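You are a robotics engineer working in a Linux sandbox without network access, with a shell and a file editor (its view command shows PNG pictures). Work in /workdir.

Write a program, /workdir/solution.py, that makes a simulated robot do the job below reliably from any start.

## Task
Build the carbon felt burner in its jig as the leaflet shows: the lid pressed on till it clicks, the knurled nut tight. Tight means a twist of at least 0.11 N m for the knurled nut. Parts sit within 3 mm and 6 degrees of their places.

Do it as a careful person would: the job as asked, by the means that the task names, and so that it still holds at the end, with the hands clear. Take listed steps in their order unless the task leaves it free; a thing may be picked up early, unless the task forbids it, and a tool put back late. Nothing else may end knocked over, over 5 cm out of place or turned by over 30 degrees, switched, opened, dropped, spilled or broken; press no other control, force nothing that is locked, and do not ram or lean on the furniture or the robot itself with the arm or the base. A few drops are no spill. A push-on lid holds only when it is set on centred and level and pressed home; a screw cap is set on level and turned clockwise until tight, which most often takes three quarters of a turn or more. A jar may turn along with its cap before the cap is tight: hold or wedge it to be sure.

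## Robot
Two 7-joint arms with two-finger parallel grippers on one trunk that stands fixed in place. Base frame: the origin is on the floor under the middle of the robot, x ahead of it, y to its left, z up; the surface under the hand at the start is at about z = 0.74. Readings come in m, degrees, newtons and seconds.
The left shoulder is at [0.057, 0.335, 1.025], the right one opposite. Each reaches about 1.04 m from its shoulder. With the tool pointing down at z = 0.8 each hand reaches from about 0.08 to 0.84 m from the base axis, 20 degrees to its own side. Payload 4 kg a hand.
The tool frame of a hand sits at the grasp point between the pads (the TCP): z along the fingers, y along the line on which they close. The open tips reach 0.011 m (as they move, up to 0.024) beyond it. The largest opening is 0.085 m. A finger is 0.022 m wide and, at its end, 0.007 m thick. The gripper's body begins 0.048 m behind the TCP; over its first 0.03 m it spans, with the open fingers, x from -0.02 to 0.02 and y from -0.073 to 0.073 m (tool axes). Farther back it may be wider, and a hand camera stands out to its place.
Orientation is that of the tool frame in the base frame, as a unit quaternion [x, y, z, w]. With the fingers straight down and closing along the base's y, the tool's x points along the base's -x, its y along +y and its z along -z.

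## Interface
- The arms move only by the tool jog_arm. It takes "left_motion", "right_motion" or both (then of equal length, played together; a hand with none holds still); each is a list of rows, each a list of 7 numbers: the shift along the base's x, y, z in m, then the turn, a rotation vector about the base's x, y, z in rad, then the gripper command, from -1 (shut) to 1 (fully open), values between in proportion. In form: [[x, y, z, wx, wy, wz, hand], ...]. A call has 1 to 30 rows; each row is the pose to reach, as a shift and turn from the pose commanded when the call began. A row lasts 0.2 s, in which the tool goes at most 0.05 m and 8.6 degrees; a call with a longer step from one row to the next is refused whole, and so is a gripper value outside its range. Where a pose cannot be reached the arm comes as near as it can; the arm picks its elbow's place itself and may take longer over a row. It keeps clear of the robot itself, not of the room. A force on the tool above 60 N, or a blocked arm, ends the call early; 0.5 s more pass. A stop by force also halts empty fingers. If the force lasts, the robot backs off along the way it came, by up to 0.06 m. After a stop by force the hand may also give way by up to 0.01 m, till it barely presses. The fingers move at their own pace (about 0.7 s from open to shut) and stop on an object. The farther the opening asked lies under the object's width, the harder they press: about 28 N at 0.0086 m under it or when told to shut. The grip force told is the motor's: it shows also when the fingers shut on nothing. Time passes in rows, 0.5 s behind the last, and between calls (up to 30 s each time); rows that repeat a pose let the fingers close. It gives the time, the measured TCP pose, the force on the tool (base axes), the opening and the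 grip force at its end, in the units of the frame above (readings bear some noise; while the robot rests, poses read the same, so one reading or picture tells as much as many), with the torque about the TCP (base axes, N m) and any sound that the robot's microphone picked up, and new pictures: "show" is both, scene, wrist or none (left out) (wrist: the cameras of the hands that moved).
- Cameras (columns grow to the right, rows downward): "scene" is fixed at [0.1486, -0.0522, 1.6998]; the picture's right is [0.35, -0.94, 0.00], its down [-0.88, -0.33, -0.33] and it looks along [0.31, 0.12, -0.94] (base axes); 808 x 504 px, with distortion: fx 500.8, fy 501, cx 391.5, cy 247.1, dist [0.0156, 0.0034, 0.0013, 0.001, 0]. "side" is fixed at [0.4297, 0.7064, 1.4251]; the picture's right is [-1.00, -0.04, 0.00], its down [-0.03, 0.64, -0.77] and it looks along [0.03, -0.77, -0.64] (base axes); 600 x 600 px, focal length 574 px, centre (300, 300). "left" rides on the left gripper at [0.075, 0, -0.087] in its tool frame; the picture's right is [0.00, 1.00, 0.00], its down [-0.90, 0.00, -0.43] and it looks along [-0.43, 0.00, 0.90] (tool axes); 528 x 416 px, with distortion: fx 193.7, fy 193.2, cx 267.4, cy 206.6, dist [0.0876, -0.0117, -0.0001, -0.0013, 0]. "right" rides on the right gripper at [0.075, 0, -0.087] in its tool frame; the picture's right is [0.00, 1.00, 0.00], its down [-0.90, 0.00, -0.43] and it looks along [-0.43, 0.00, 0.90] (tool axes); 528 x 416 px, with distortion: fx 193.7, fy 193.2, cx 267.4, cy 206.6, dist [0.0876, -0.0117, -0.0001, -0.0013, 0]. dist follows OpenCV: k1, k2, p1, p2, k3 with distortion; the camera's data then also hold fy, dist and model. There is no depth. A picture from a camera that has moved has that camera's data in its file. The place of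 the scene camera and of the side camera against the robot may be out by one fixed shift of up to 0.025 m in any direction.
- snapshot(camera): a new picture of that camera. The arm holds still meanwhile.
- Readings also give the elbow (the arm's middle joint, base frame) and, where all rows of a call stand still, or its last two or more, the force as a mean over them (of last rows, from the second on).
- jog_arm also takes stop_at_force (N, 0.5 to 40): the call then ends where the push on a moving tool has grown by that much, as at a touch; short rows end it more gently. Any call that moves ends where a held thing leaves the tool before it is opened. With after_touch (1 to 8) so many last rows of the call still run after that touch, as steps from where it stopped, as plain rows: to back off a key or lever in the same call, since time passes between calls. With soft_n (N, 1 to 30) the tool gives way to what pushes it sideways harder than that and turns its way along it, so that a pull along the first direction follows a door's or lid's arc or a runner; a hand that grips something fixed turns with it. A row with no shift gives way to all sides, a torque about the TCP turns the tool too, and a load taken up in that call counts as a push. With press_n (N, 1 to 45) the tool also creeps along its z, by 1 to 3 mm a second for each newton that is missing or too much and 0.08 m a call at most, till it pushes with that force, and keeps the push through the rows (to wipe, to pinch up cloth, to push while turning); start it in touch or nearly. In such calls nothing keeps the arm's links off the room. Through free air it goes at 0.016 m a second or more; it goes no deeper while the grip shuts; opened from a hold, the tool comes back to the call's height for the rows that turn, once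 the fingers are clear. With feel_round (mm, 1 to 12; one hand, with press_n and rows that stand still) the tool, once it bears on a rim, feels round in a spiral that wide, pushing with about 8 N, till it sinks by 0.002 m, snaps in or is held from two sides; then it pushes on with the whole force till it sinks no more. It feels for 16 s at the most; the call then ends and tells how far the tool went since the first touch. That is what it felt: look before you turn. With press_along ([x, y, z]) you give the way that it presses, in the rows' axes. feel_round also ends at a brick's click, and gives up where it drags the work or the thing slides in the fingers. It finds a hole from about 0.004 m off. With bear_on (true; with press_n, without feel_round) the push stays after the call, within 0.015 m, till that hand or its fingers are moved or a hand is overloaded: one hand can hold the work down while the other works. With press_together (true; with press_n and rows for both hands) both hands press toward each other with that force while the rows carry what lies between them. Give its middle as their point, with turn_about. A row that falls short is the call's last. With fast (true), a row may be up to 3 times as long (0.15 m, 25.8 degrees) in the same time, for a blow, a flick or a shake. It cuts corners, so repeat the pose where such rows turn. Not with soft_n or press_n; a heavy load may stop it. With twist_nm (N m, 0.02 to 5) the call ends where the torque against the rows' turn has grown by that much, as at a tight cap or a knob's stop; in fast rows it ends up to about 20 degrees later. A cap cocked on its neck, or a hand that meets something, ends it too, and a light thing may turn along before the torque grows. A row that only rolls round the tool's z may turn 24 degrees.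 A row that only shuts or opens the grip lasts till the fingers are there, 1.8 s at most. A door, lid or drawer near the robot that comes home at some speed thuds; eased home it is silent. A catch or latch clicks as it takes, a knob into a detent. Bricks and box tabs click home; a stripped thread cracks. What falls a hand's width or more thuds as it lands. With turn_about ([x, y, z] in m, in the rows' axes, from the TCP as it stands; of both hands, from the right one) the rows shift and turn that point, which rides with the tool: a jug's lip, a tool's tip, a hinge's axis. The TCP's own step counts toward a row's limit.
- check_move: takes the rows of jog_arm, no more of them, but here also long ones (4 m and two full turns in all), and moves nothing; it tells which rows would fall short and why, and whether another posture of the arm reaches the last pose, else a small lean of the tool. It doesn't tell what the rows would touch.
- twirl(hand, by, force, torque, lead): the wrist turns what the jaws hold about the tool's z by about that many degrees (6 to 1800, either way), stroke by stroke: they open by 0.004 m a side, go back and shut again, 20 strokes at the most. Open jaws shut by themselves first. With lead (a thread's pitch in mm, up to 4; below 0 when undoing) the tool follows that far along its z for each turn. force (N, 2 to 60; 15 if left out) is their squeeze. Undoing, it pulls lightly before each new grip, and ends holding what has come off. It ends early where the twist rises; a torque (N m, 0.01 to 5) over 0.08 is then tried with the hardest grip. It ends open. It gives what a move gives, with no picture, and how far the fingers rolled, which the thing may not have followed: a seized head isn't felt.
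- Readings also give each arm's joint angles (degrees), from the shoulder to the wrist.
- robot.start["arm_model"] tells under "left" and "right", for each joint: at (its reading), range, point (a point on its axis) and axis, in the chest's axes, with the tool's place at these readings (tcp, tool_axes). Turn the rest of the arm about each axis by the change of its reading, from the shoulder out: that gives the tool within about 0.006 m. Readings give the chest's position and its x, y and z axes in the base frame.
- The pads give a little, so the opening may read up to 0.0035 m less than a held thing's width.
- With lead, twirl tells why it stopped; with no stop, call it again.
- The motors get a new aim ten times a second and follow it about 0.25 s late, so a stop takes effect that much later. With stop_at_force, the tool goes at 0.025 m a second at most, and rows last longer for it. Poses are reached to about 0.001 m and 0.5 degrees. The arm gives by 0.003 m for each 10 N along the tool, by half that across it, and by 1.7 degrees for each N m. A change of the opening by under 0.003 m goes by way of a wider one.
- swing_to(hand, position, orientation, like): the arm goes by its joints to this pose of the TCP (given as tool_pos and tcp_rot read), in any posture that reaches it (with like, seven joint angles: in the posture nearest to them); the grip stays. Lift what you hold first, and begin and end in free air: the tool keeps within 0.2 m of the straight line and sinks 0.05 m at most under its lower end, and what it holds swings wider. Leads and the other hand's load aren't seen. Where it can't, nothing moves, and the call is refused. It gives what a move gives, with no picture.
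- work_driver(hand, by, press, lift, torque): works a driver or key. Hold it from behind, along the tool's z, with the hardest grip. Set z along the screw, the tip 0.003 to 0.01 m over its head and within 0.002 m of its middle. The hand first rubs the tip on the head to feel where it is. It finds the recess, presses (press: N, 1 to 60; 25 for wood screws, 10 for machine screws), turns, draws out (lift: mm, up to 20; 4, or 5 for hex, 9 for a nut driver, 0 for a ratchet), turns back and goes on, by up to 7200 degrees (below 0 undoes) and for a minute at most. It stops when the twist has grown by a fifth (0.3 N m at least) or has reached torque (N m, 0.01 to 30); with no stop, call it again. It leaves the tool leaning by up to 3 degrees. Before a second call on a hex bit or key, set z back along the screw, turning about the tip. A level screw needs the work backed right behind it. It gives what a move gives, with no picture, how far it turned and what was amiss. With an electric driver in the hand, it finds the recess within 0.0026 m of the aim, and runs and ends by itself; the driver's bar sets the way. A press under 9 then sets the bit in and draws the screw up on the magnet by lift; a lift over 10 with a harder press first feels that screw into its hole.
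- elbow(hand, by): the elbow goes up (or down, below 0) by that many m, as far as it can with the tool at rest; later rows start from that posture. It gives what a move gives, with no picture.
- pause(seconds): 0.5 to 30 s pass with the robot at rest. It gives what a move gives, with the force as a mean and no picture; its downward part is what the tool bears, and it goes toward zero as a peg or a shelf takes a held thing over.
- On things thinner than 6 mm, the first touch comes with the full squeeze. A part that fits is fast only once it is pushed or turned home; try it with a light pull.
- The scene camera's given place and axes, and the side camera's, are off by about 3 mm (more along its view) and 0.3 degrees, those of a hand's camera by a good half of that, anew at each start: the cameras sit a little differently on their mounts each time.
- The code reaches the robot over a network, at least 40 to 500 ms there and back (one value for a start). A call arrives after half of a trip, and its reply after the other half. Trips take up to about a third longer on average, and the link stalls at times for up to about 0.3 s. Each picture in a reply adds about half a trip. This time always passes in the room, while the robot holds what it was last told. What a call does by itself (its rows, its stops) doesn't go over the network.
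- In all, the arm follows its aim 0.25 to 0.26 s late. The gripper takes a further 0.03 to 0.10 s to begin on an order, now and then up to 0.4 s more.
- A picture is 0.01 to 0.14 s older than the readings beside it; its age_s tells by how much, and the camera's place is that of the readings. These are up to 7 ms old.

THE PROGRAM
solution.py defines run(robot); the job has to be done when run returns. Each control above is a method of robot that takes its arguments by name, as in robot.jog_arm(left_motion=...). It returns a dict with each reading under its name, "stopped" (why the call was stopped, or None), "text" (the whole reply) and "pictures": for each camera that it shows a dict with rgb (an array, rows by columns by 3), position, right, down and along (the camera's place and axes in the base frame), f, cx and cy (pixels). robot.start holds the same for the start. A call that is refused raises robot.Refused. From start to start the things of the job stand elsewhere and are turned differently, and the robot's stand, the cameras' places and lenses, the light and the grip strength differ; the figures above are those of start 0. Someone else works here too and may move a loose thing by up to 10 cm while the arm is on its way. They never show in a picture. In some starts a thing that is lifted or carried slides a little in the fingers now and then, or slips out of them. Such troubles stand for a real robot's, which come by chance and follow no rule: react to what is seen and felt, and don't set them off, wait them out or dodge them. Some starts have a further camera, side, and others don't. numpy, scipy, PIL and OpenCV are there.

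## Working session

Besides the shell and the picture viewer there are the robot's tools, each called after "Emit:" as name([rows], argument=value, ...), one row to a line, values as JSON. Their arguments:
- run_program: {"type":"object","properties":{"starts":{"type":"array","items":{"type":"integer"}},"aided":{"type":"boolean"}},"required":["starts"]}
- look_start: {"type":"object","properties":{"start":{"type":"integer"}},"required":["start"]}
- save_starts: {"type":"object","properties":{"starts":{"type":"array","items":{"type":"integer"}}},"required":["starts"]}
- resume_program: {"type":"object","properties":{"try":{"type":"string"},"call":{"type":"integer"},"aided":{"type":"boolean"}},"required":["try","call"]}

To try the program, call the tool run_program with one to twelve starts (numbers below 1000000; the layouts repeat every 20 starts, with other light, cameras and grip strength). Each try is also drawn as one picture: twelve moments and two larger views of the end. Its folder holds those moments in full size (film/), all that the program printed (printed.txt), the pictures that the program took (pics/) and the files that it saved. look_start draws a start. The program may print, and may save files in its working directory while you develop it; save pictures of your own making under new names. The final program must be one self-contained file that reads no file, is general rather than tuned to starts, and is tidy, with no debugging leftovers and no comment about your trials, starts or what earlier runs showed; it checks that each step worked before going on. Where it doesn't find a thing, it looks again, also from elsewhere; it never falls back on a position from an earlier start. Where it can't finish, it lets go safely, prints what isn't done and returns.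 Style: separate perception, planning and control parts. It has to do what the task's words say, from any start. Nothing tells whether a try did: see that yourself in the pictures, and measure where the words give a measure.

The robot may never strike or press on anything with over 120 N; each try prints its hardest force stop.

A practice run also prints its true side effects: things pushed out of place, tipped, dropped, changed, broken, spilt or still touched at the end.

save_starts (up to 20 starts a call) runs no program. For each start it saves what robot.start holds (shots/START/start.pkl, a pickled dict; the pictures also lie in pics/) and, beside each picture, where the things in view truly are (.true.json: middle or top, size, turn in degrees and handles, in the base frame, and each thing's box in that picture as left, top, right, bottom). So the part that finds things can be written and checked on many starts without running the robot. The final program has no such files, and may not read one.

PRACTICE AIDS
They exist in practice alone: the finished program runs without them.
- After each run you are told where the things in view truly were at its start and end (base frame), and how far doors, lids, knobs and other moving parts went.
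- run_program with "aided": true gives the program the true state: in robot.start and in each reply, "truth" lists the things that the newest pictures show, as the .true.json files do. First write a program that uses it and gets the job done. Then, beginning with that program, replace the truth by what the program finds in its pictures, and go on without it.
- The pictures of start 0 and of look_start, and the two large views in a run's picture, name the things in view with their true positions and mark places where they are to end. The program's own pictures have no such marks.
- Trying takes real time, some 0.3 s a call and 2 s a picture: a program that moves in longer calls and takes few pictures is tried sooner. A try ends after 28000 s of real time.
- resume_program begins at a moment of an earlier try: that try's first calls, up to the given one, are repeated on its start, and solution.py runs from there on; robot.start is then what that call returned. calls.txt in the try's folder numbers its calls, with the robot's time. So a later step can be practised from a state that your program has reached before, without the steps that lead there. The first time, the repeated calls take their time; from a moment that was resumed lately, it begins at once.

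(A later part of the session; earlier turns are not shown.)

```bash
cd /workdir; cat src/a_head.py src/b_geometry.py src/g_parts.py
```

```text
"""Builds the carbon felt burner in its jig, in the leaflet's order.

Perception  The hands' cameras are calibrated over the jig. Board, tin, leaflet and parts are found by
            fitting their drawings to pictures from several sides.
Planning    Grasps and free spots are chosen so that the whole hand keeps clear of all that was seen.
Control     Each part is seen from near by, stood upright if need be, lowered onto the burner by feel and
            checked by touch. The lid is pressed till it clicks, and the nut is turned till it bears the twist.
"""

import itertools
import re
from dataclasses import dataclass, field, replace
from functools import cached_property, lru_cache

import cv2
import numpy as np
from scipy.spatial.transform import Rotation

# ======================================================================================
# The job: sizes in metres, heights in the base frame
# ======================================================================================

TABLE_TOP, BOARD_TOP, JIG_TOP = 0.740, 0.752, 0.764
BOARD_HALF = np.array([0.13, 0.21])
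JIG_HALF, TIN_HALF, STUD_TOP = 0.045, 0.035, 0.808
LEAFLET_HALF, LEAFLET_TOP, LEAFLET_LEAN = 0.21, 1.005, 36.0
PEG_ON_BOARD = np.array([-0.060, 0.166, 0.0])
NUT_PITCH_MM = 0.8
NUT_TWIRL = 0.16                                # N m, at which running the nut down ends
NUT_TWISTS = (0.17, 0.17, 0.15, 0.135, 0.125)   # N m to be borne, grip by grip: all over the 0.11 asked for


@dataclass(frozen=True)
class Part:
    """A round part. Its drawing is in mm: radii, and heights from its lower face."""
    name: str
    material: str
    solid: tuple                # rings of material: (inner radius, outer radius, bottom, top)
    edges: tuple                # circles that show as an edge: (radius, height)
    lines: tuple = ()           # circles that show as a thin bright line
    cover: tuple = ()           # rings of other parts that hide some of it
    reversible: bool = True     # whether both of its ends look alike
    boss: float = 0.0           # the radius of a boss that alone tells its lower face from its upper one
    grip: float = 0.0           # how far below its top the finger tips go
    press_opening: float = 0.0  # at which the finger tips meet its top alone
    entry: float = 0.0          # the height of its lower face when it meets the burner
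    seat: float = 0.0           # and when it is home
    travel: float = 0.0         # the last of the way there, which takes pressing or screwing
    pace: float = 0.0015        # how far a row goes while the hand feels for its seat

    @property
    def loose_seat(self):
        return self.seat + self.travel

    @property
    def tipping(self):
        """The tilt, in degrees, from which it no longer falls back onto its lower face."""
        _, radius, bottom, top = self.solid[0]
        return np.degrees(np.arctan2(2 * radius, top - bottom))

    @property
    def flat(self):
        """Whether it would hardly stay on its side."""
        return self.tipping > 73

    @property
    def radius(self):
        return max(ring[1] for ring in self.solid) / 1000

    @property
    def height(self):
        return max(ring[3] for ring in self.solid) / 1000


TIN = Part("burner tin", "steel", solid=((26.2, 27.8, 0, 15),),
           edges=(), lines=((27, 15),), reversible=False, seat=BOARD_TOP)
TUBE = Part("brass core tube", "brass", solid=((3, 6.25, 0, 31.5),),
            edges=((6.3, 31), (2.9, 31), (5.9, 0.3), (2.9, 0.3)),
            grip=0.012, press_opening=0.008, entry=STUD_TOP, seat=0.756)
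FELT = Part("carbon felt coil", "black", solid=((7.1, 15.5, 0, 24),),
            edges=((15.4, 23.2), (7.1, 23.5), (15.2, 0.4), (7.5, 0.2)),
            grip=0.009, press_opening=0.018, entry=0.7875, seat=0.756)
WALL = Part("drilled inner wall", "steel", solid=((16.3, 18, 0, 24),),
            edges=((17.9, 0.2), (16.3, 0.2), (17.9, 23.8), (16.3, 23.8)), lines=((17, 23.6), (17, 0.4)),
            grip=0.009, press_opening=0.031, entry=0.780, seat=0.756)
WICK = Part("white wick ring", "white", solid=((18.5, 25.2, 0, 22),),
            edges=((25.3, 21.3), (18.6, 21.3), (25, 0.3), (19.3, 0)),
            grip=0.008, press_opening=0.042, entry=0.780, seat=0.756)
LID = Part("brown burner lid", "brown", solid=((28.5, 30, 0, 21), (19, 30, 18.5, 21)),
           edges=((29.9, 20.3), (29.8, 0)), lines=((19.2, 20.3),), reversible=False,
           grip=0.011, press_opening=0.042, entry=0.768, seat=0.761, travel=0.002, pace=0.0006)
GAUZE = Part("gauze cover", "steel", solid=((19.8, 21.4, 0, 9), (3, 21.4, 6, 9)),
             edges=((6.8, 9), (2.7, 9), (21.4, 0)), lines=((20.6, 9),), reversible=False,
             grip=0.006, press_opening=0.028, entry=0.803, seat=0.782)
SPREADER = Part("brass flame spreader", "brass", solid=((3, 13.8, 2, 10), (3, 8.2, 0, 3)),
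                edges=((13.9, 10), (3.1, 10), (13.7, 2), (8.2, 0), (3.1, 0)), reversible=False, boss=0.0082,
                grip=0.006, press_opening=0.012, entry=STUD_TOP, seat=0.791)
NUT = Part("knurled nut", "steel", solid=((3, 9.6, 0, 12),),
           edges=((9.7, 11.6), (3, 11.6), (9.5, 0.3), (3, 0.3)),
           grip=0.009, press_opening=0.008, entry=STUD_TOP, seat=0.801, travel=0.005)
PARTS = (TUBE, FELT, WALL, WICK, LID, GAUZE, SPREADER, NUT)     # in the leaflet's order
# ======================================================================================
# Geometry
# ======================================================================================

UP = np.array([0.0, 0.0, 1.0])
TOOL_DOWN = np.diag([-1.0, 1.0, -1.0])


def unit(v):
    return v / np.linalg.norm(v, axis=-1, keepdims=True)


def turn(axis, degrees):
    return Rotation.from_rotvec(unit(np.asarray(axis, float)) * np.radians(degrees)).as_matrix()


def heading(degrees):
    return np.array([np.cos(np.radians(degrees)), np.sin(np.radians(degrees)), 0.0])


def tool_rotation(yaw=0.0, pitch=0.0):
    """Fingers down; a positive pitch lifts the camera's side, the yaw turns about the vertical."""
    return turn(UP, yaw) @ turn([0, 1, 0], pitch) @ TOOL_DOWN


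def angle_between(a, b):
    return np.degrees(np.arccos(np.clip(np.dot(unit(a), unit(b)), -1, 1)))


def frame_about(axis):
    """Rows: two directions across the axis, then the axis."""
    first = unit(np.cross(axis, np.eye(3)[np.argmin(np.abs(axis))]))
    return np.stack([first, np.cross(axis, first), axis])


def box_corners(x, y, z):
    return np.array(list(itertools.product(x, y, z)), float)


def finger_reach(width):
    """How far the finger tips stand beyond the TCP at this opening."""
    return np.sqrt(0.05715 ** 2 - (width / 2 - 0.00544) ** 2) - 0.0325


def gripper_hulls(width):
    """Convex pieces of the gripper as corner points in the tool frame."""
    tip, half = finger_reach(width), width / 2
    hulls = [box_corners((-0.02, 0.02), (-0.04, 0.04), (-0.078, -0.048))]
    for side in (-1, 1):
        pad = box_corners((-0.011, 0.011), (side * half, side * (half + 0.0075)), (tip - 0.038, tip))
        back = box_corners((-0.008, 0.008), (side * half, side * (half + 0.016)), (tip - 0.04, tip - 0.026))
        joint = box_corners((-0.02, 0.02), (side * half, side * (half + 0.03)), (tip - 0.055, tip - 0.044))
        root = box_corners((-0.02, 0.02), (side * 0.008, side * (half / 2 + 0.052)), (-0.085, -0.075))
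        hulls += [np.vstack([pad, back]), np.vstack([joint, root])]
    return hulls


@dataclass(frozen=True)
class Pose:
    """Where a round part is: its middle, and its axis from the lower face to the upper one."""
    centre: np.ndarray
    axis: np.ndarray = field(default_factory=UP.copy)

    @property
    def tilt(self):
        return angle_between(self.axis, UP)

    def seen_from(self, position, rotation):
        """The same pose in the frame of a tool."""
        return Pose((self.centre - position) @ rotation, self.axis @ rotation)

    def carried_by(self, position, rotation):
        """A pose in the frame of a tool, in the base frame."""
        return Pose(position + rotation @ self.centre, rotation @ self.axis)
# ======================================================================================
# Perception: finding the loose parts
# ======================================================================================

LEVEL = (0.004, 0.004, 0.0005), (0, 0, 0.3)     # the play of a part that stands or lies level


@dataclass
class Sighting:
    part: Part
    pose: Pose
    score: float


def hull_points(part, pose):
    """Points on the rims and the flank of a part."""
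    rings = {(radius, height) for inner, outer, bottom, top in part.solid
             for radius, height in ((inner, bottom), (outer, bottom), (outer, top), (inner, top),
                                    ((inner + outer) / 2, bottom), (outer, (bottom + top) / 2))}
    local = np.vstack([RING * radius + height * UP for radius, height in sorted(rings)]) / 1000
    return pose.centre + (local - part.height / 2 * UP) @ frame_about(pose.axis)


def resting_height(part, axis, places, bench):
    """The height of the part's middle when it is let down at each of the places with this axis."""
    hull = hull_points(part, Pose(np.zeros(3), axis))
    hull = hull[hull[:, 2] < hull[:, 2].min() + JIG_TOP - TABLE_TOP]
    return (bench.ground(places[:, None] + hull) - hull[:, 2]).max(1)


def possible_axes(part):
    axes = [UP] + [turn(heading(yaw), tilt) @ UP for tilt, step in ((15, 45), (29, 30), (45, 30), (68, 30))
                   for yaw in range(0, 360, step)] + [heading(yaw) for yaw in range(0, 180, 15)]
    return axes if part.reversible else axes + [-axis for axis in axes[:9] + axes[-12:]]


def nearest_views(views, place, count):
    """The views that show the place best."""
    def remoteness(view):
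        around = place + np.vstack([RING[::4] * 0.02, np.zeros(3)])
        return np.linalg.norm(view.position - place) / (view.sees(around).mean() + 1e-3) ** 2
    return [view for view in sorted(views, key=remoteness)[:count] if remoteness(view) < 2]


def rate(part, pose, views, bench):
    """A sighting whose score also counts whether the part could rest like that."""
    if part.reversible and pose.axis[2] < 0:
        pose = Pose(pose.centre, -pose.axis)
    nudged = [turn(direction, 7) @ pose.axis for direction in RING[::3] @ frame_about(pose.axis)]
    rest, *others = (resting_height(part, axis, pose.centre[None], bench)[0] for axis in [pose.axis] + nudged)
    if bench.in_jig(pose.centre):
        doubt = 0.1 * ramp(pose.centre[2] - rest, 0.002, 0.01)
    else:
        doubt = 0.3 * ramp(abs(pose.centre[2] - rest), 0.002, 0.01) + 0.15 * ramp(rest - min(others), 0.0002, 0.001)
    doubt += 0.1 * (pose.tilt > 100) + 0.15 * (part.flat and abs(pose.axis[2]) < 0.35)
    doubt += 0.25 * ramp((abs(bench.on_board(pose.centre)[:2]) - BOARD_HALF).max(), 0.14, 0.24)
    return Sighting(part, pose, match(part, pose, views)[0] + 0.04 * is_square(pose.axis) - doubt)


def certainty(seen, views):
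    """The score, with a reward for a drawing that fits closely: over 1 for a part that is really there."""
    return seen.score + 0.6 * exactness(seen.part, seen.pose, views)


def is_square(axis):
    """Whether a part with this axis stands or lies exactly level."""
    return min(abs(axis[2]), 1 - abs(axis[2])) < 1e-5


def settled(part, pose, bench):
    """A level part's height is known better from the ground that it stands on than from pictures."""
    height = resting_height(part, pose.axis, pose.centre[None], bench)[0]
    if is_square(pose.axis) and abs(height - pose.centre[2]) < 0.003:
        return Pose(np.r_[pose.centre[:2], height], pose.axis)
    return pose


def upper_end_first(part, pose, known_axis, bench):
    """Where both ends look alike, the upper one is as it was let go, or else points up and off the board."""
    if known_axis is None:
        beyond = bench.on_board(pose.centre)[:2] / BOARD_HALF
        known_axis = UP + 0.3 * turn(UP, bench.yaw) @ np.r_[beyond ** 5 / (np.linalg.norm(beyond ** 5) + 1e-9), 0]
    return Pose(pose.centre, -pose.axis) if part.reversible and pose.axis @ known_axis < 0 else pose


def shows_boss(part, pose, views):
    """Whether the face that is turned up bears the thin dark ring round the part's boss."""
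    frame = frame_about(pose.axis * np.sign(pose.axis[2]))
    radii = part.boss + np.linspace(-0.001, 0.001, 5)[:, None] + [-0.0012, 0, 0.0012]
    points = pose.centre + (radii[..., None, None] * RING + part.height / 2 * UP) @ frame
    dips = [np.diff(sample(view.colour(), view.project(points), cv2.INTER_CUBIC)[..., 0], 2, 1).max(0) / 2
            for view in views]
    return np.median(dips) > 0.015


def right_way_up(seen, views, bench):
    """The sighting, turned over if the part's boss says so."""
    part, pose = seen.part, seen.pose
    if not part.boss or abs(pose.axis[2]) < 0.5 or shows_boss(part, pose, views) == (pose.tilt > 90):
        return seen
    play = LEVEL if is_square(pose.axis) else ()
    return rate(part, refine_pose(part, Pose(pose.centre, -pose.axis), views, *play), views, bench)


def search_part(part, place, views, bench, reach, sinks=(0,)):
    """The best pose of the part within reach of the place, whichever way it stands, leans or lies.

    It is tried at each of the sinks below the height at which it would come to rest from above.
    """
    views = nearest_views(views, place, len(views) if len(views) <= 5 else 4)
    if not views:
        return None
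    step = min(0.0025, 0.012 * min(np.linalg.norm(view.position - place) for view in views))
    grid = np.arange(-int(reach / step), int(reach / step) + 1) * step
    places = box_corners(grid, grid, [0])
    places = place * [1, 1, 0] + places[np.linalg.norm(places, axis=1) <= reach]
    around = np.vstack([RING * (reach + part.radius + part.height) * share for share in (0.5, 1)])
    uneven = np.ptp(bench.ground(place + around)) > 0
    guesses = []
    for axis in possible_axes(part):
        if is_square(axis) or uneven:
            resting = places + np.outer(resting_height(part, axis, places, bench), UP)
            for centres in (resting - sink * UP for sink in sinks):
                middle = Pose(centres.mean(0), axis)
                scores = match(part, middle, views, centres - middle.centre)
                guesses.append((scores.max() - 0.1 * (axis[2] < -0.1), Pose(centres[scores.argmax()], axis)))
    guesses = [pose for _, pose in sorted(guesses, key=lambda guess: -guess[0])]
    poses = [refine_pose(part, pose, views) for pose in guesses[:4]]
    squares = [pose for pose in guesses if is_square(pose.axis)][:2]
    if poses[0].tilt < 20:
        squares.append(Pose(np.r_[poses[0].centre[:2], resting_height(part, UP, poses[0].centre[None], bench)]))
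    poses = [pose for pose in poses if pose.tilt > 7] + [refine_pose(part, pose, views, *LEVEL) for pose in squares]
    best = max((rate(part, pose, views, bench) for pose in poses), key=lambda seen: certainty(seen, views))
    return right_way_up(best, views, bench)


def open_ground(plan, views, bench):
    """Where on the grid a loose part could be told from its surroundings: not at large things or off the table."""
    strange, _ = plan.lay(views, lambda view: ramp(abs(view.tones()[2]), 0.02, 0.055).astype(np.float32), BOARD_TOP)
    ground = (bench.leaflet_gap(plan.points + TABLE_TOP * UP) > 0.008) & (bench.height(plan.points, -0.004) < JIG_TOP)
    _, labels, stats, _ = cv2.connectedComponentsWithStats(((strange > 0.5) & ground).astype(np.uint8))
    large = (stats[:, 2:4].max(1) * plan.step > 0.14)[labels] & (labels > 0)
    return ground & (cv2.dilate(large.astype(np.uint8), np.ones((9, 9), np.uint8)) == 0)


def likely_places(part, plan, ground, views, bench):
    """Places where a lone patch of the part's material and size shows, the clearest first."""
    height = blur(np.minimum(bench.height(plan.points), BOARD_TOP), 4) + 0.75 * part.height
    looks, _ = plan.lay(views, lambda view: view.materials[part.material], height)
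    size = max(part.radius, part.height / 3) + 0.002
    reach = np.arange(-int(size / plan.step) - 8, int(size / plan.step) + 9) * plan.step
    distance = np.hypot(reach[:, None], reach)
    disc, ring = distance < size, abs(distance - size - 0.011) < 0.004
    patch = cv2.filter2D((looks * ground).astype(np.float32), -1, disc / disc.sum() - 1.5 * ring / ring.sum())
    patch = blur(patch, 1.5) * ground
    peaks = (patch == cv2.dilate(patch, (distance < min(size + 0.008, 0.017)).astype(np.uint8))) & (patch > 0.06)
    return (plan.points + height[..., None] * UP)[peaks][np.argsort(-patch[peaks])]


def overlap(part, place, other):
    return np.linalg.norm((place - other.pose.centre)[:2]) < 0.9 * max(part.radius, other.part.radius) + 0.004


def find_parts(parts, views, bench, margin, spare=1):
    """Sightings of as many of the parts as the views show, no two of them on one spot.

    They are looked for up to the margin beyond the board, each at so many spare places.
    """
    plan = Plan(0.002)
    ground = open_ground(plan, views, bench) & (abs(bench.on_board(plan.points)[..., :2]) < BOARD_HALF + margin).all(-1)
    candidates = []
    for part in sorted(parts, key=lambda part: (part.material == "steel", -part.radius)):
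        taken = [other for other in candidates if other.score > (1.0 if other.part.material != part.material else 1.15)]
        places = [place for place in likely_places(part, plan, ground, views, bench)
                  if not any(overlap(part, place, other) for other in taken)]
        for place in places[:spare + sum(other.material == part.material for other in PARTS)]:
            sighting = search_part(part, place, views, bench, 0.007 + 0.2 * max(part.radius, part.height))
            if sighting and sighting.score > 0.5:
                candidates.append(sighting)
                if sighting.score > 1.2:
                    break
    found = {}
    for sighting in sorted(candidates, key=lambda sighting: -sighting.score - 8 * sighting.part.radius):
        if sighting.part not in found and not any(
                overlap(sighting.part, sighting.pose.centre, other) for other in found.values()):
            found[sighting.part] = sighting
    return found


# ======================================================================================
# Perception: parts in the hand and in the burner
# ======================================================================================

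def seated_pose(part, axis_foot):
    return Pose(axis_foot * [1, 1, 0] + (part.seat + part.height / 2) * UP)


def upper_drawing(part):
    """The drawing of a part of which only the top shows."""
    high = part.height * 1000 - 2
    return replace(part, edges=tuple(edge for edge in part.edges if edge[1] > high),
                   lines=tuple(line for line in part.lines if line[1] > high),
                   solid=tuple((inner, outer, max(bottom, high), top)
                               for inner, outer, bottom, top in part.solid if top > high))


def measure_tin(bench, views):
    """The foot of the tin's axis from its rim, which the parts built in so far partly hide."""
    cover = tuple((inner, outer, bottom + 1000 * (part.seat - BOARD_TOP), top + 1000 * (part.seat - BOARD_TOP))
                  for part in bench.built for inner, outer, bottom, top in part.solid)
    drawing, pose = replace(TIN, cover=cover), seated_pose(TIN, bench.tin)
    if not bench.built:
        grid = np.arange(-0.008, 0.0081, 0.0005)
        shifts = box_corners(grid, grid, [0])
        pose = Pose(pose.centre + shifts[line_brightness(drawing, pose, views, shifts).argmax()])
    pose = refine_pose(drawing, pose, views, (0.001, 0.001, 0.0005), (0, 0, 0), (2, 1.5, 1.2, 1.2))
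    return pose.centre * [1, 1, 0]


def line_brightness(part, pose, views, shifts):
    """How well the part's bright lines, moved by each of the shifts, lie on bright lines of the views."""
    total = np.zeros(len(shifts))
    for view in views:
        shape = outline(part, pose, view)
        uv, normal = image_normals(view, shape.points[shape.bright] + shifts[:, None], shape.tangents[shape.bright])
        middle, left, right = (sample(view.blue, uv + k * normal) for k in (0, -2, 2))
        total += np.tanh((middle - np.maximum(left, right)) / 0.1).clip(0).mean(1)
    return total


def measure_in_burner(part, bench, views):
    """A sighting of the part's top, at or above its seat."""
    drawing, seated = upper_drawing(part), seated_pose(part, bench.tin)
    grid = np.arange(-0.003, 0.0031, 0.00075)
    shifts = box_corners(grid, grid, np.arange(-0.001, part.entry - part.seat + 0.002, 0.001))
    best = Pose(seated.centre + shifts[match(drawing, seated, views, shifts).argmax()])
    lean = (0.1 if best.centre[2] > seated.centre[2] + 0.0025 else 0.01,) * 3
    pose = refine_pose(drawing, best, views, (0.002, 0.002, 0.002), lean, (2, 1.5, 1.2, 1.2))
    return Sighting(part, Pose(pose.centre) if pose.tilt < 4 else pose, match(drawing, pose, views)[0])


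def find_in_jig(part, bench, views):
    """The best sighting of a part that sits on the burner, hangs on its stud or has fallen into the jig."""
    middle = bench.tin + 0.775 * UP
    sightings = [measure_in_burner(part, bench, views),
                 search_part(part, middle, views, bench, 0.015, np.arange(0, 0.0215, 0.003))]
    if max(certainty(seen, views) for seen in sightings if seen) < 1.4:
        sightings += [search_part(part, middle + 0.031 * way, views, bench, 0.019, (0, 0.005)) for way in RING[::4]]
    return max(filter(None, sightings), key=lambda seen: certainty(seen, views))


def measure_in_hand(part, expected, view, loose=False):
    """A sighting of the held part, given and returned in the tool's frame; a loose one may have sunk or turned."""
    rotation, position = view.tool_rotation, view.tool_position
    across, depth = np.arange(-0.006, 0.0061, 0.0005), np.arange(-0.004, 0.0121, 0.001) if loose else [0]
    shifts = box_corners(across, [0], depth) @ rotation.T
    guesses = []
    for degrees in range(-24, 25, 4) if loose else [0]:
        pose = Pose(expected.centre, turn([0, 1, 0], degrees) @ expected.axis).carried_by(position, rotation)
        scores = match(part, pose, [view], shifts) - loose * 20 * abs(shifts @ rotation[:, 0])
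        guesses.append((scores.max() - abs(degrees) / 500, Pose(pose.centre + shifts[scores.argmax()], pose.axis)))
    play = ((0.0003, 0.0003, 0.002), (0.05, 0.05, 0.05)) if loose else ((0.002, 0.002, 0.0001), (0, 0, 0))
    pose = refine_pose(part, max(guesses, key=lambda guess: guess[0])[1], [view], *play, (2.5, 2, 1.5, 1.2, 1.2))
    return Sighting(part, pose.seen_from(position, rotation), match(part, pose, [view])[0])
```

```bash
cd /workdir; cat src/h_plan.py src/i_hand.py
```

```text
# ======================================================================================
# Planning
# ======================================================================================

SIDES = {"left": 1, "right": -1}
TRAVEL_HEIGHT = 0.865       # of the TCP: the fingers and what they hold pass over everything on the board
SPARE_OPENING = 0.014


def box_gap(points, half):
    beyond = abs(points) - half
    return np.linalg.norm(np.maximum(beyond, 0), axis=-1) + np.minimum(beyond.max(-1), 0)


def cylinder_gap(points, pose, radius, height):
    along = (points - pose.centre) @ pose.axis
    across = np.sqrt(np.maximum(((points - pose.centre) ** 2).sum(-1) - along ** 2, 0))
    return box_gap(np.stack([across, along], -1), (radius, height / 2))


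def box_surface(x, y, z, spacing):
    lines = [np.linspace(low, high, int(abs(high - low) / spacing) + 2) for low, high in (x, y, z)]
    points = box_corners(*lines)
    return points[((points == points.min(0)) | (points == points.max(0))).any(1)]


@lru_cache(maxsize=None)
def finger_tips(width):
    """Points on the last stretch of both fingers, in the tool frame."""
    tip, half = finger_reach(width), width / 2
    return np.vstack([box_surface((-0.011, 0.011), (side * half, side * (half + 0.0075)), (tip - 0.02, tip), 0.0076)
                      for side in (-1, 1)])


@lru_cache(maxsize=None)
def hand_points(width):
    """Points on the whole hand with its camera and wrist, in the tool frame."""
    mix = np.linspace(0, 1, 4)[:, None, None, None]
    linkage = [(mix * hull[:, None] + (1 - mix) * hull).reshape(-1, 3) for hull in gripper_hulls(width)]
    body = [box_surface((-0.04, 0.04), (-0.04, 0.04), (-0.14, -0.08), 0.02),
            box_surface((0.04, 0.102), (-0.025, 0.025), (-0.125, -0.078), 0.015),
            box_surface((-0.047, 0.085), (-0.047, 0.047), (-0.33, -0.145), 0.03)]
    linkage = np.unique(np.round(np.vstack(linkage) / 0.002), axis=0) * 0.002
    return np.vstack([linkage[linkage[:, 2] < finger_reach(width) - 0.02]] + body)


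@dataclass
class Room:
    """All that the hands have to keep clear of."""
    bench: Bench
    loose: dict = field(default_factory=dict)       # part -> its last sighting

    def gap(self, points, but=None):
        """How far each point is from the nearest thing, but for one loose part."""
        bench = self.bench
        local = bench.on_board(points) - TABLE_TOP * UP
        peg = bench.board + turn(UP, bench.yaw) @ PEG_ON_BOARD + BOARD_TOP * UP
        cylinders = [(Pose(peg), 0.003, 0.03), (Pose(bench.tin + BOARD_TOP * UP), 0.003, 2 * (STUD_TOP - BOARD_TOP))]
        cylinders += [(seated_pose(part, bench.tin), part.radius, part.height) for part in [TIN] + bench.built]
        cylinders += [(seen.pose, part.radius, part.height) for part, seen in self.loose.items() if part is not but]
        gaps = [points[..., 2] - TABLE_TOP, bench.leaflet_gap(points) - 0.004,
                box_gap(local, np.r_[BOARD_HALF, BOARD_TOP - TABLE_TOP]),
                box_gap(local - bench.on_board(bench.tin), (JIG_HALF, JIG_HALF, JIG_TOP - TABLE_TOP))]
        low, high = points.reshape(-1, 3).min(0), points.reshape(-1, 3).max(0)
        gaps += [cylinder_gap(points, *cylinder) for cylinder in cylinders
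                 if box_gap(cylinder[0].centre - (low + high) / 2, (high - low) / 2) < 0.09]
        return np.min(gaps, 0)

    def hand_gap(self, position, rotation, width, but=None):
        """The gap round the hand; its bulk is to keep 6 mm more than its finger tips."""
        return min(self.gap(position + finger_tips(width) @ rotation.T, but).min(),
                   self.gap(position + hand_points(width) @ rotation.T, but).min() - 0.006)


@dataclass
class Grasp:
    position: np.ndarray
    rotation: np.ndarray
    width: float            # of the part between the pads
    held: Pose              # the part in the tool's frame
    cost: float

    @property
    def opening(self):
        return round(self.width + SPARE_OPENING, 4)

    @property
    def approach(self):
        """Where the fingers start their last stretch, clear of the part."""
        return self.position - 0.04 * self.rotation[:, 2]


def yaw_of(rotation):
    """The tool's turn about the vertical, from the pose in which the fingers close along y."""
    return np.degrees(np.arctan2(-rotation[0, 1], rotation[1, 1]))


def wrist_strain(rotation, side):
    """0 for a turn that comes easily to this hand, 1 at the end of its range."""
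    yaw = (SIDES[side] * yaw_of(rotation) + 120) % 360 - 120
    return max(-yaw / 75, (yaw - 45) / 150, 0) + abs(yaw) / 2000


def hands_for(place):
    return sorted(SIDES, key=lambda side: -SIDES[side] * place[1])


def pad_contact(part, held):
    """The length of the held part's flank that lies well within the pads."""
    _, _, bottom, top = part.solid[0]
    line = held.centre + np.outer(np.linspace(bottom, top, 40) / 1000 - part.height / 2, held.axis)
    inside = np.minimum(0.011 - abs(line[:, 0]), finger_reach(2 * part.radius) - line[:, 2])
    return ramp(inside, 0, 0.004).mean() * (top - bottom) / 1000


PITCHES = np.arange(-48, 79, 3)
PITCHED_UPS = np.array([tool_rotation(0, pitch)[2] for pitch in PITCHES])       # the vertical in the tool's frame


@lru_cache(maxsize=None)
def hand_heights(width):
    """For each pitch, how far the TCP has to stay above the ground for the hand's sake."""
    return np.maximum(0.0015 - (finger_tips(width) @ PITCHED_UPS.T).min(0),
                      0.009 - (hand_points(round(width + SPARE_OPENING, 4)) @ PITCHED_UPS.T).min(0))


def best_release(part, held):
    """The cost, the tool's pitch and the TCP's height for letting the held part go.

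    Let go well short of its tipping angle it ends upright; where that is out of reach it is laid on its side.
    """
    tilt = np.degrees(np.arccos(np.clip(PITCHED_UPS @ held.axis, -1, 1)))
    touching = (part.radius * np.sin(np.radians(tilt)) + part.height / 2 * abs(np.cos(np.radians(tilt)))
                - PITCHED_UPS @ held.centre)
    fall = np.maximum(hand_heights(2 * part.radius) - touching, 0)
    upright = tilt < max(0.55 * part.tipping, part.tipping - 14)
    sideways = (tilt > 60) & (tilt < min(168 - part.tipping, 105))
    cost = np.select([fall > 0.010, upright, sideways],
                     [np.inf, 7 * tilt / part.tipping, 7 + abs(tilt - (60 if part.flat else 87)) / 10], np.inf)
    cost += fall / 0.002 + abs(PITCHES) / 60 + 2 * ramp(PITCHES, 60, 78)
    best = cost.argmin()
    return cost[best], PITCHES[best], touching[best] + fall[best]


@lru_cache(maxsize=None)
def holds_at(part, slant, turning):
    """Ways for the part to sit between the pads with the fingers at this slant to its axis, and their costs."""
    if slant == 0:
        spots = [(0, part.grip - part.height / 2 - less) for less in ((0, 0.001, 0.002) if turning else (0,))]
    else:
        step = 0.001 if part.flat else 0.002
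        spots = itertools.product(np.arange(-0.012, 0.0121, step), np.arange(-0.009, 0.0121, 0.75 * step))
    holds = []
    for across, depth in spots:
        held = Pose(np.array([across, 0, finger_reach(2 * part.radius) - depth]), turn([0, 1, 0], -slant) @ -UP)
        contact = pad_contact(part, held)
        if contact > (0.002 if part.flat else 0.0025):
            holds.append((held, 3 * ramp(contact, 0.009, 0.0025) + (best_release(part, held)[0] if turning else 0)))
    return [(held, cost) for held, cost in holds if cost < np.inf]


def grasps_for(part, pose, room, turning):
    """Grasps across the part's flank: along its axis, or at any slant if it is first to be turned upright."""
    width, frame = 2 * part.radius, frame_about(pose.axis)
    tips = np.vstack([finger_tips(round(width + SPARE_OPENING, 4)), finger_tips(width)])
    start = np.degrees(np.arctan2(frame[1, 1], frame[0, 1]))
    slants = range(-180, 180, 6 if part.flat else 9) if turning else [0]
    grasps = []
    for spin, slant in itertools.product(start + np.arange(0, 360, 10), slants):
        closing = heading(spin) @ frame
        along = turn(closing, slant) @ -pose.axis
        lean = angle_between(along, -UP)
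        if lean > 58 or abs(closing[2]) > 0.5 or not holds_at(part, slant, turning):
            continue
        rotation = np.stack([np.cross(closing, along), closing, along], 1)
        helds, costs = zip(*holds_at(part, slant, turning))
        positions = pose.centre - np.array([held.centre for held in helds]) @ rotation.T
        gaps = room.gap(positions[:, None] + tips @ rotation.T, part).min(1)
        costs = costs + 2 * ramp(gaps, 0.003, 0.001) + 0.5 * ramp(gaps, 0.015, 0.003) + lean / 60 + abs(closing[2])
        best = np.where(gaps > 0.001, costs, np.inf).argmin()
        if gaps[best] > 0.001:
            grasps.append(Grasp(positions[best], rotation, width, helds[best], costs[best]))
    return grasps


def pinches_for(part, pose, room):
    """Grasps from straight above across the part as it happens to lie, for where its flank cannot be got at."""
    hull = hull_points(part, pose) - pose.centre
    end_on = np.degrees(np.arctan2(-pose.axis[0], pose.axis[1]))
    spots = box_corners(np.arange(-0.014, 0.0141, 0.002), [0], np.arange(-0.012, 0.0121, 0.001))
    grasps = []
    for rotation in map(tool_rotation, np.r_[room.bench.yaw + np.arange(0, 360, 15), end_on, end_on + 180]):
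        local = hull @ rotation
        width = round(np.ptp(local[:, 1]), 4)
        touches = [spots[:, None] + local[way > way.max() - 0.0005] for way in (local[:, 1], -local[:, 1])]
        inside = np.min([np.minimum(0.011 - abs(touch[..., 0]), -touch[..., 2]).max(1) for touch in touches], 0)
        centres = spots + [0, 0, finger_reach(width)]
        positions = pose.centre - centres @ rotation.T
        tips = np.vstack([finger_tips(round(width + SPARE_OPENING, 4)), finger_tips(width)])
        gaps = room.gap(positions[:, None] + tips @ rotation.T, part).min(1)
        held_axis = pose.axis @ rotation
        costs = 3 * ramp(inside, 0.006, 0.002) + 3 * ramp(gaps, 0.005, 0.001) + 100 * abs(spots[:, 0])
        costs += 4 * abs(held_axis[1]) * np.linalg.norm(held_axis[::2])
        usable = np.flatnonzero((inside > 0.002) & (gaps > 0.001))
        if len(usable):
            best = usable[costs[usable].argmin()]
            grasps.append(Grasp(positions[best], rotation, width, Pose(centres[best], held_axis), costs[best]))
    return grasps


def is_clear(grasp, part, room):
    """Whether the hand can come down to the grasp and rise from it."""
    stations = [(grasp.position, grasp.width), (grasp.position, grasp.opening), (grasp.approach, grasp.opening),
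                ((grasp.position + grasp.approach) / 2, grasp.opening), (grasp.position + 0.02 * UP, grasp.width)]
    return all(room.hand_gap(position, grasp.rotation, width, part) > 0.001 for position, width in stations)


def free_spots(part, room, side):
    """Places on the board where the part can stand with room round it, the best first."""
    bench = room.bench
    local = box_corners(np.arange(-0.085, 0.086, 0.017), np.arange(-0.165, 0.166, 0.015), [0])
    spots = bench.board + local @ turn(UP, bench.yaw).T
    around = spots[:, None] + np.vstack([RING[::2] * part.radius, np.zeros(3)]) + (BOARD_TOP + 0.012) * UP
    others = [seen for other, seen in room.loose.items() if other is not part]
    gaps = [np.linalg.norm((spots - seen.pose.centre)[:, :2], axis=1) - seen.part.radius for seen in others]
    gaps += [box_gap(local - bench.on_board(bench.tin), (JIG_HALF, JIG_HALF, 1)),
             np.linalg.norm(local - PEG_ON_BOARD, axis=1), bench.leaflet_gap(around).min(1)]
    room_round = np.min(gaps, 0) - part.radius
    easy = np.linalg.norm(spots[:, :2] - [0.47, SIDES[side] * 0.12], axis=1)
    order = np.argsort(10 * ramp(room_round, 0.05, 0.015) + 10 * easy)
    return spots[order][room_round[order] > 0.015] + BOARD_TOP * UP


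def set_downs(part, grasp, room, side):
    """Tool poses in which the held part can be let go on a free spot."""
    cost, pitch, height = best_release(part, grasp.held)
    for spot, yaw in itertools.product(free_spots(part, room, side)[:40:4], (0, 45, 90, 135, -45, 180)):
        rotation = tool_rotation(SIDES[side] * yaw, pitch)
        position = spot - (rotation @ grasp.held.centre) * [1, 1, 0] + height * UP
        if cost < np.inf and is_clear(replace(grasp, position=position, rotation=rotation), part, room):
            yield position, rotation


def over_burner(part, grasp, room, side):
    """The tool pose in which the held part is home."""
    yield seated_pose(part, room.bench.tin).centre - TOOL_DOWN @ grasp.held.centre, TOOL_DOWN


def viewpoint(place, offset, yaw, height, room):
    """A pose of the open hand near the place, as low as the things round it allow."""
    position, rotation = place * [1, 1, 0] + [offset[0], offset[1], height], tool_rotation(yaw)
    while room.hand_gap(position, rotation, 0.085) < 0.018 and position[2] < 1.05:
        position = position + 0.005 * UP
    return position, rotation
# ======================================================================================
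# Control: one hand
# ======================================================================================

FULL_OPENING = 0.085
HOME_POSTURE = [-50, 25, -70, 90, 25, 85, 140]


class Trouble(Exception):
    """A step did not work."""


class Dropped(Exception):
    """What a hand held has left it."""


class Hand:
    """One arm. Rows count from the commanded pose, which is kept here; readings scatter round it."""

    def __init__(self, robot, side):
        self.robot, self.side, self.sign = robot, side, SIDES[side]
        self.camera = Camera()
        self.opening, self.parked, self.load = FULL_OPENING, False, None
        self.offsets, self.sounds = [], set()
        self._read(robot.start)
        self._lose_aim()

    def _read(self, reply):
        self.reply = reply
        self.position = np.array(reply[f"{self.side}_tool_pos"], float)
        self.rotation = Rotation.from_quat(reply[f"{self.side}_tcp_rot"]).as_matrix()
        self.force = np.array(reply[f"{self.side}_contact_force"], float)
        self.torque = np.array(reply[f"{self.side}_torque"], float)
        self.width = reply[f"{self.side}_width"]
        self.sounds.update(re.findall(r"[a-z]+", str(reply.get("heard") or "")))

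    def _lose_aim(self):
        """After the arm has moved by itself, the reading is the best guess of the commanded pose."""
        self.aim, self.aim_rotation, self.aim_readings = self.position.copy(), self.rotation.copy(), 1

    def _mend_aim(self):
        self.aim_readings = min(self.aim_readings + 1, 30)
        error = self.position - self.aim
        twist = Rotation.from_matrix(self.rotation @ self.aim_rotation.T).as_rotvec()
        if np.linalg.norm(error) > 0.008 or np.linalg.norm(twist) > 0.05:
            self._lose_aim()
        elif np.linalg.norm(self.force) < 2.5:
            self.aim = self.aim + error / self.aim_readings
            self.aim_rotation = Rotation.from_rotvec(twist / self.aim_readings).as_matrix() @ self.aim_rotation

    def _row(self, position, rotation, share=1.0):
        twist = Rotation.from_matrix(rotation @ self.aim_rotation.T).as_rotvec()
        grip = np.clip(2 * self.opening / FULL_OPENING - 1, -1, 1)
        return [float(value) for value in np.r_[share * (position - self.aim), share * twist, grip]]

    def jog(self, rows, **options):
        self.parked = False
        self._read(self.robot.jog_arm(**{f"{self.side}_motion": rows}, **options))
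        if self.load and self.width < self.load - 0.0045:
            self.load = None
            self._lose_aim()
            raise Dropped(self.position)

    def still(self, count=1):
        return [self._row(self.aim, self.aim_rotation)] * count

    def move(self, position, rotation=None, pace=0.04, rest=0, **options):
        """Goes straight to the pose, pace metres a row. False if it was stopped or fell short."""
        position = np.array(position, float)
        rotation = self.aim_rotation if rotation is None else rotation
        for _ in range(40):
            whole = np.array(self._row(position, rotation))
            count = int(max(np.linalg.norm(whole[:3]) / pace, np.linalg.norm(whole[3:6]) / np.radians(8))) + 1
            now = min(count, 30 - rest)
            rows = [self._row(position, rotation, (k + 1) / count) for k in range(now)]
            self.jog(rows + rows[-1:] * rest * (now == count), **options)
            shift = np.array(rows[-1][:3])
            if self.reply["stopped"]:
                touched = "stop_at_force" in options and "force" in self.reply["stopped"]
                if touched and np.linalg.norm(whole[3:6]) < 0.01:
                    self.aim = self.aim + unit(shift) * (unit(shift) @ (self.position - self.aim))
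                else:
                    self._lose_aim()
                if "left the tool" in self.reply["stopped"]:
                    continue
                return False
            self.aim = self.aim + shift
            self.aim_rotation = Rotation.from_rotvec(rows[-1][3:6]).as_matrix() @ self.aim_rotation
            if now == count:
                break
        if rest or np.linalg.norm(self.position - self.aim) > 0.02:
            self._mend_aim()
        return np.linalg.norm(self.position - position) < 0.012

    def route(self, position, rotation):
        """The poses on the way there: up, across above everything, and down."""
        level = max(TRAVEL_HEIGHT, min(position[2], self.aim[2]))
        start = np.r_[self.aim[:2], max(level, self.aim[2])]
        end = np.r_[position[:2], max(level, position[2])]
        poses = [(start, self.aim_rotation), (end, rotation), (position, rotation)]
        if Rotation.from_matrix(rotation @ self.aim_rotation.T).magnitude() > np.radians(110):
            poses.insert(1, ((start + end) / 2, tool_rotation(60 * self.sign)))
        return poses

    def travel(self, position, rotation, pace=0.04, rest=0):
        poses = self.route(np.array(position, float), rotation)
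        wanted = [pose for pose, before in zip(poses, [(self.aim, self.aim_rotation)] + poses)
                  if np.linalg.norm(pose[0] - before[0]) > 0.002 or not np.allclose(pose[1], before[1], atol=0.01)]
        for pose in wanted[:-1]:
            self.move(*pose, pace)
        return self.move(position, rotation, pace, rest)

    def can_reach(self, poses):
        rows = [self._row(*pose) for pose in poses]
        try:
            return "every row is in reach" in self.robot.check_move(**{f"{self.side}_motion": rows})["text"]
        except self.robot.Refused:
            return False

    def grip(self, opening):
        self.opening, self.load = opening, None
        self.jog(self.still())

    def take_hold(self, width):
        """Shuts on a thing of this width; from now on its loss raises Dropped. False if it is not there."""
        self.grip(width - 0.009)
        self.jog(self.still(2))
        self.load = width if -0.004 < self.width - width < 0.0025 else None
        return self.load is not None

    def twist(self, degrees, torque):
        """Turns clockwise, slowly, till the turn is over or the torque is felt."""
        rotations = [turn(-UP, degrees * (k + 1) / 30) @ self.aim_rotation for k in range(30)]
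        self.jog([self._row(self.aim, rotation) for rotation in rotations], twist_nm=torque)
        self._lose_aim()

    def wind_up(self, torque):
        """Edges on clockwise; True as soon as the readings show that this torque is borne."""
        readings = []
        for _ in range(10):
            self.move(self.aim, turn(-UP, 0.8) @ self.aim_rotation)
            readings.append(self.torque[2])
            note("  wind", yaw_of(self.rotation), self.torque[2])  #DBG
            if readings[-1] > torque + 0.07 or (len(readings) >= 3 and np.mean(readings[-3:]) >= torque):
                return True
        return False

    def press(self, force, rows=5, **options):
        self.jog(self.still(rows), press_n=force, **options)
        self._lose_aim()

    def twirl(self, **options):
        self._read(self.robot.twirl(hand=self.side, **options))
        self.opening, self.load = self.width, None
        self._lose_aim()

    def look(self):
        picture = self.robot.snapshot(camera=self.side)["pictures"][self.side]
        view = View(picture, self.camera, self.width)
        self.offsets.append(self.position - view.tool_position + self.camera.offset)
        return view

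    def look_from(self, position, rotation):
        self.opening = FULL_OPENING
        self.travel(position, rotation, rest=2)
        return self.look()

    def park(self):
        """Out of the other hand's way, in a posture that leaves the wrist room to turn."""
        if self.parked:
            return
        position, rotation = np.array([0.40, 0.38 * self.sign, 1.10]), tool_rotation(20 * self.sign)
        if self.aim[2] < 0.97:
            self.move(np.r_[self.aim[:2], max(self.aim[2], TRAVEL_HEIGHT)])
            self.move([np.clip(self.aim[0], 0.36, 0.45), self.aim[1], 0.98])
        try:
            self._read(self.robot.swing_to(hand=self.side, position=position.tolist(), like=HOME_POSTURE,
                                           orientation=Rotation.from_matrix(rotation).as_quat().tolist()))
            self.aim, self.aim_rotation, self.aim_readings = position, rotation, 30
            self._mend_aim()
        except self.robot.Refused:
            self.move(position, rotation)
        self.parked = True
```

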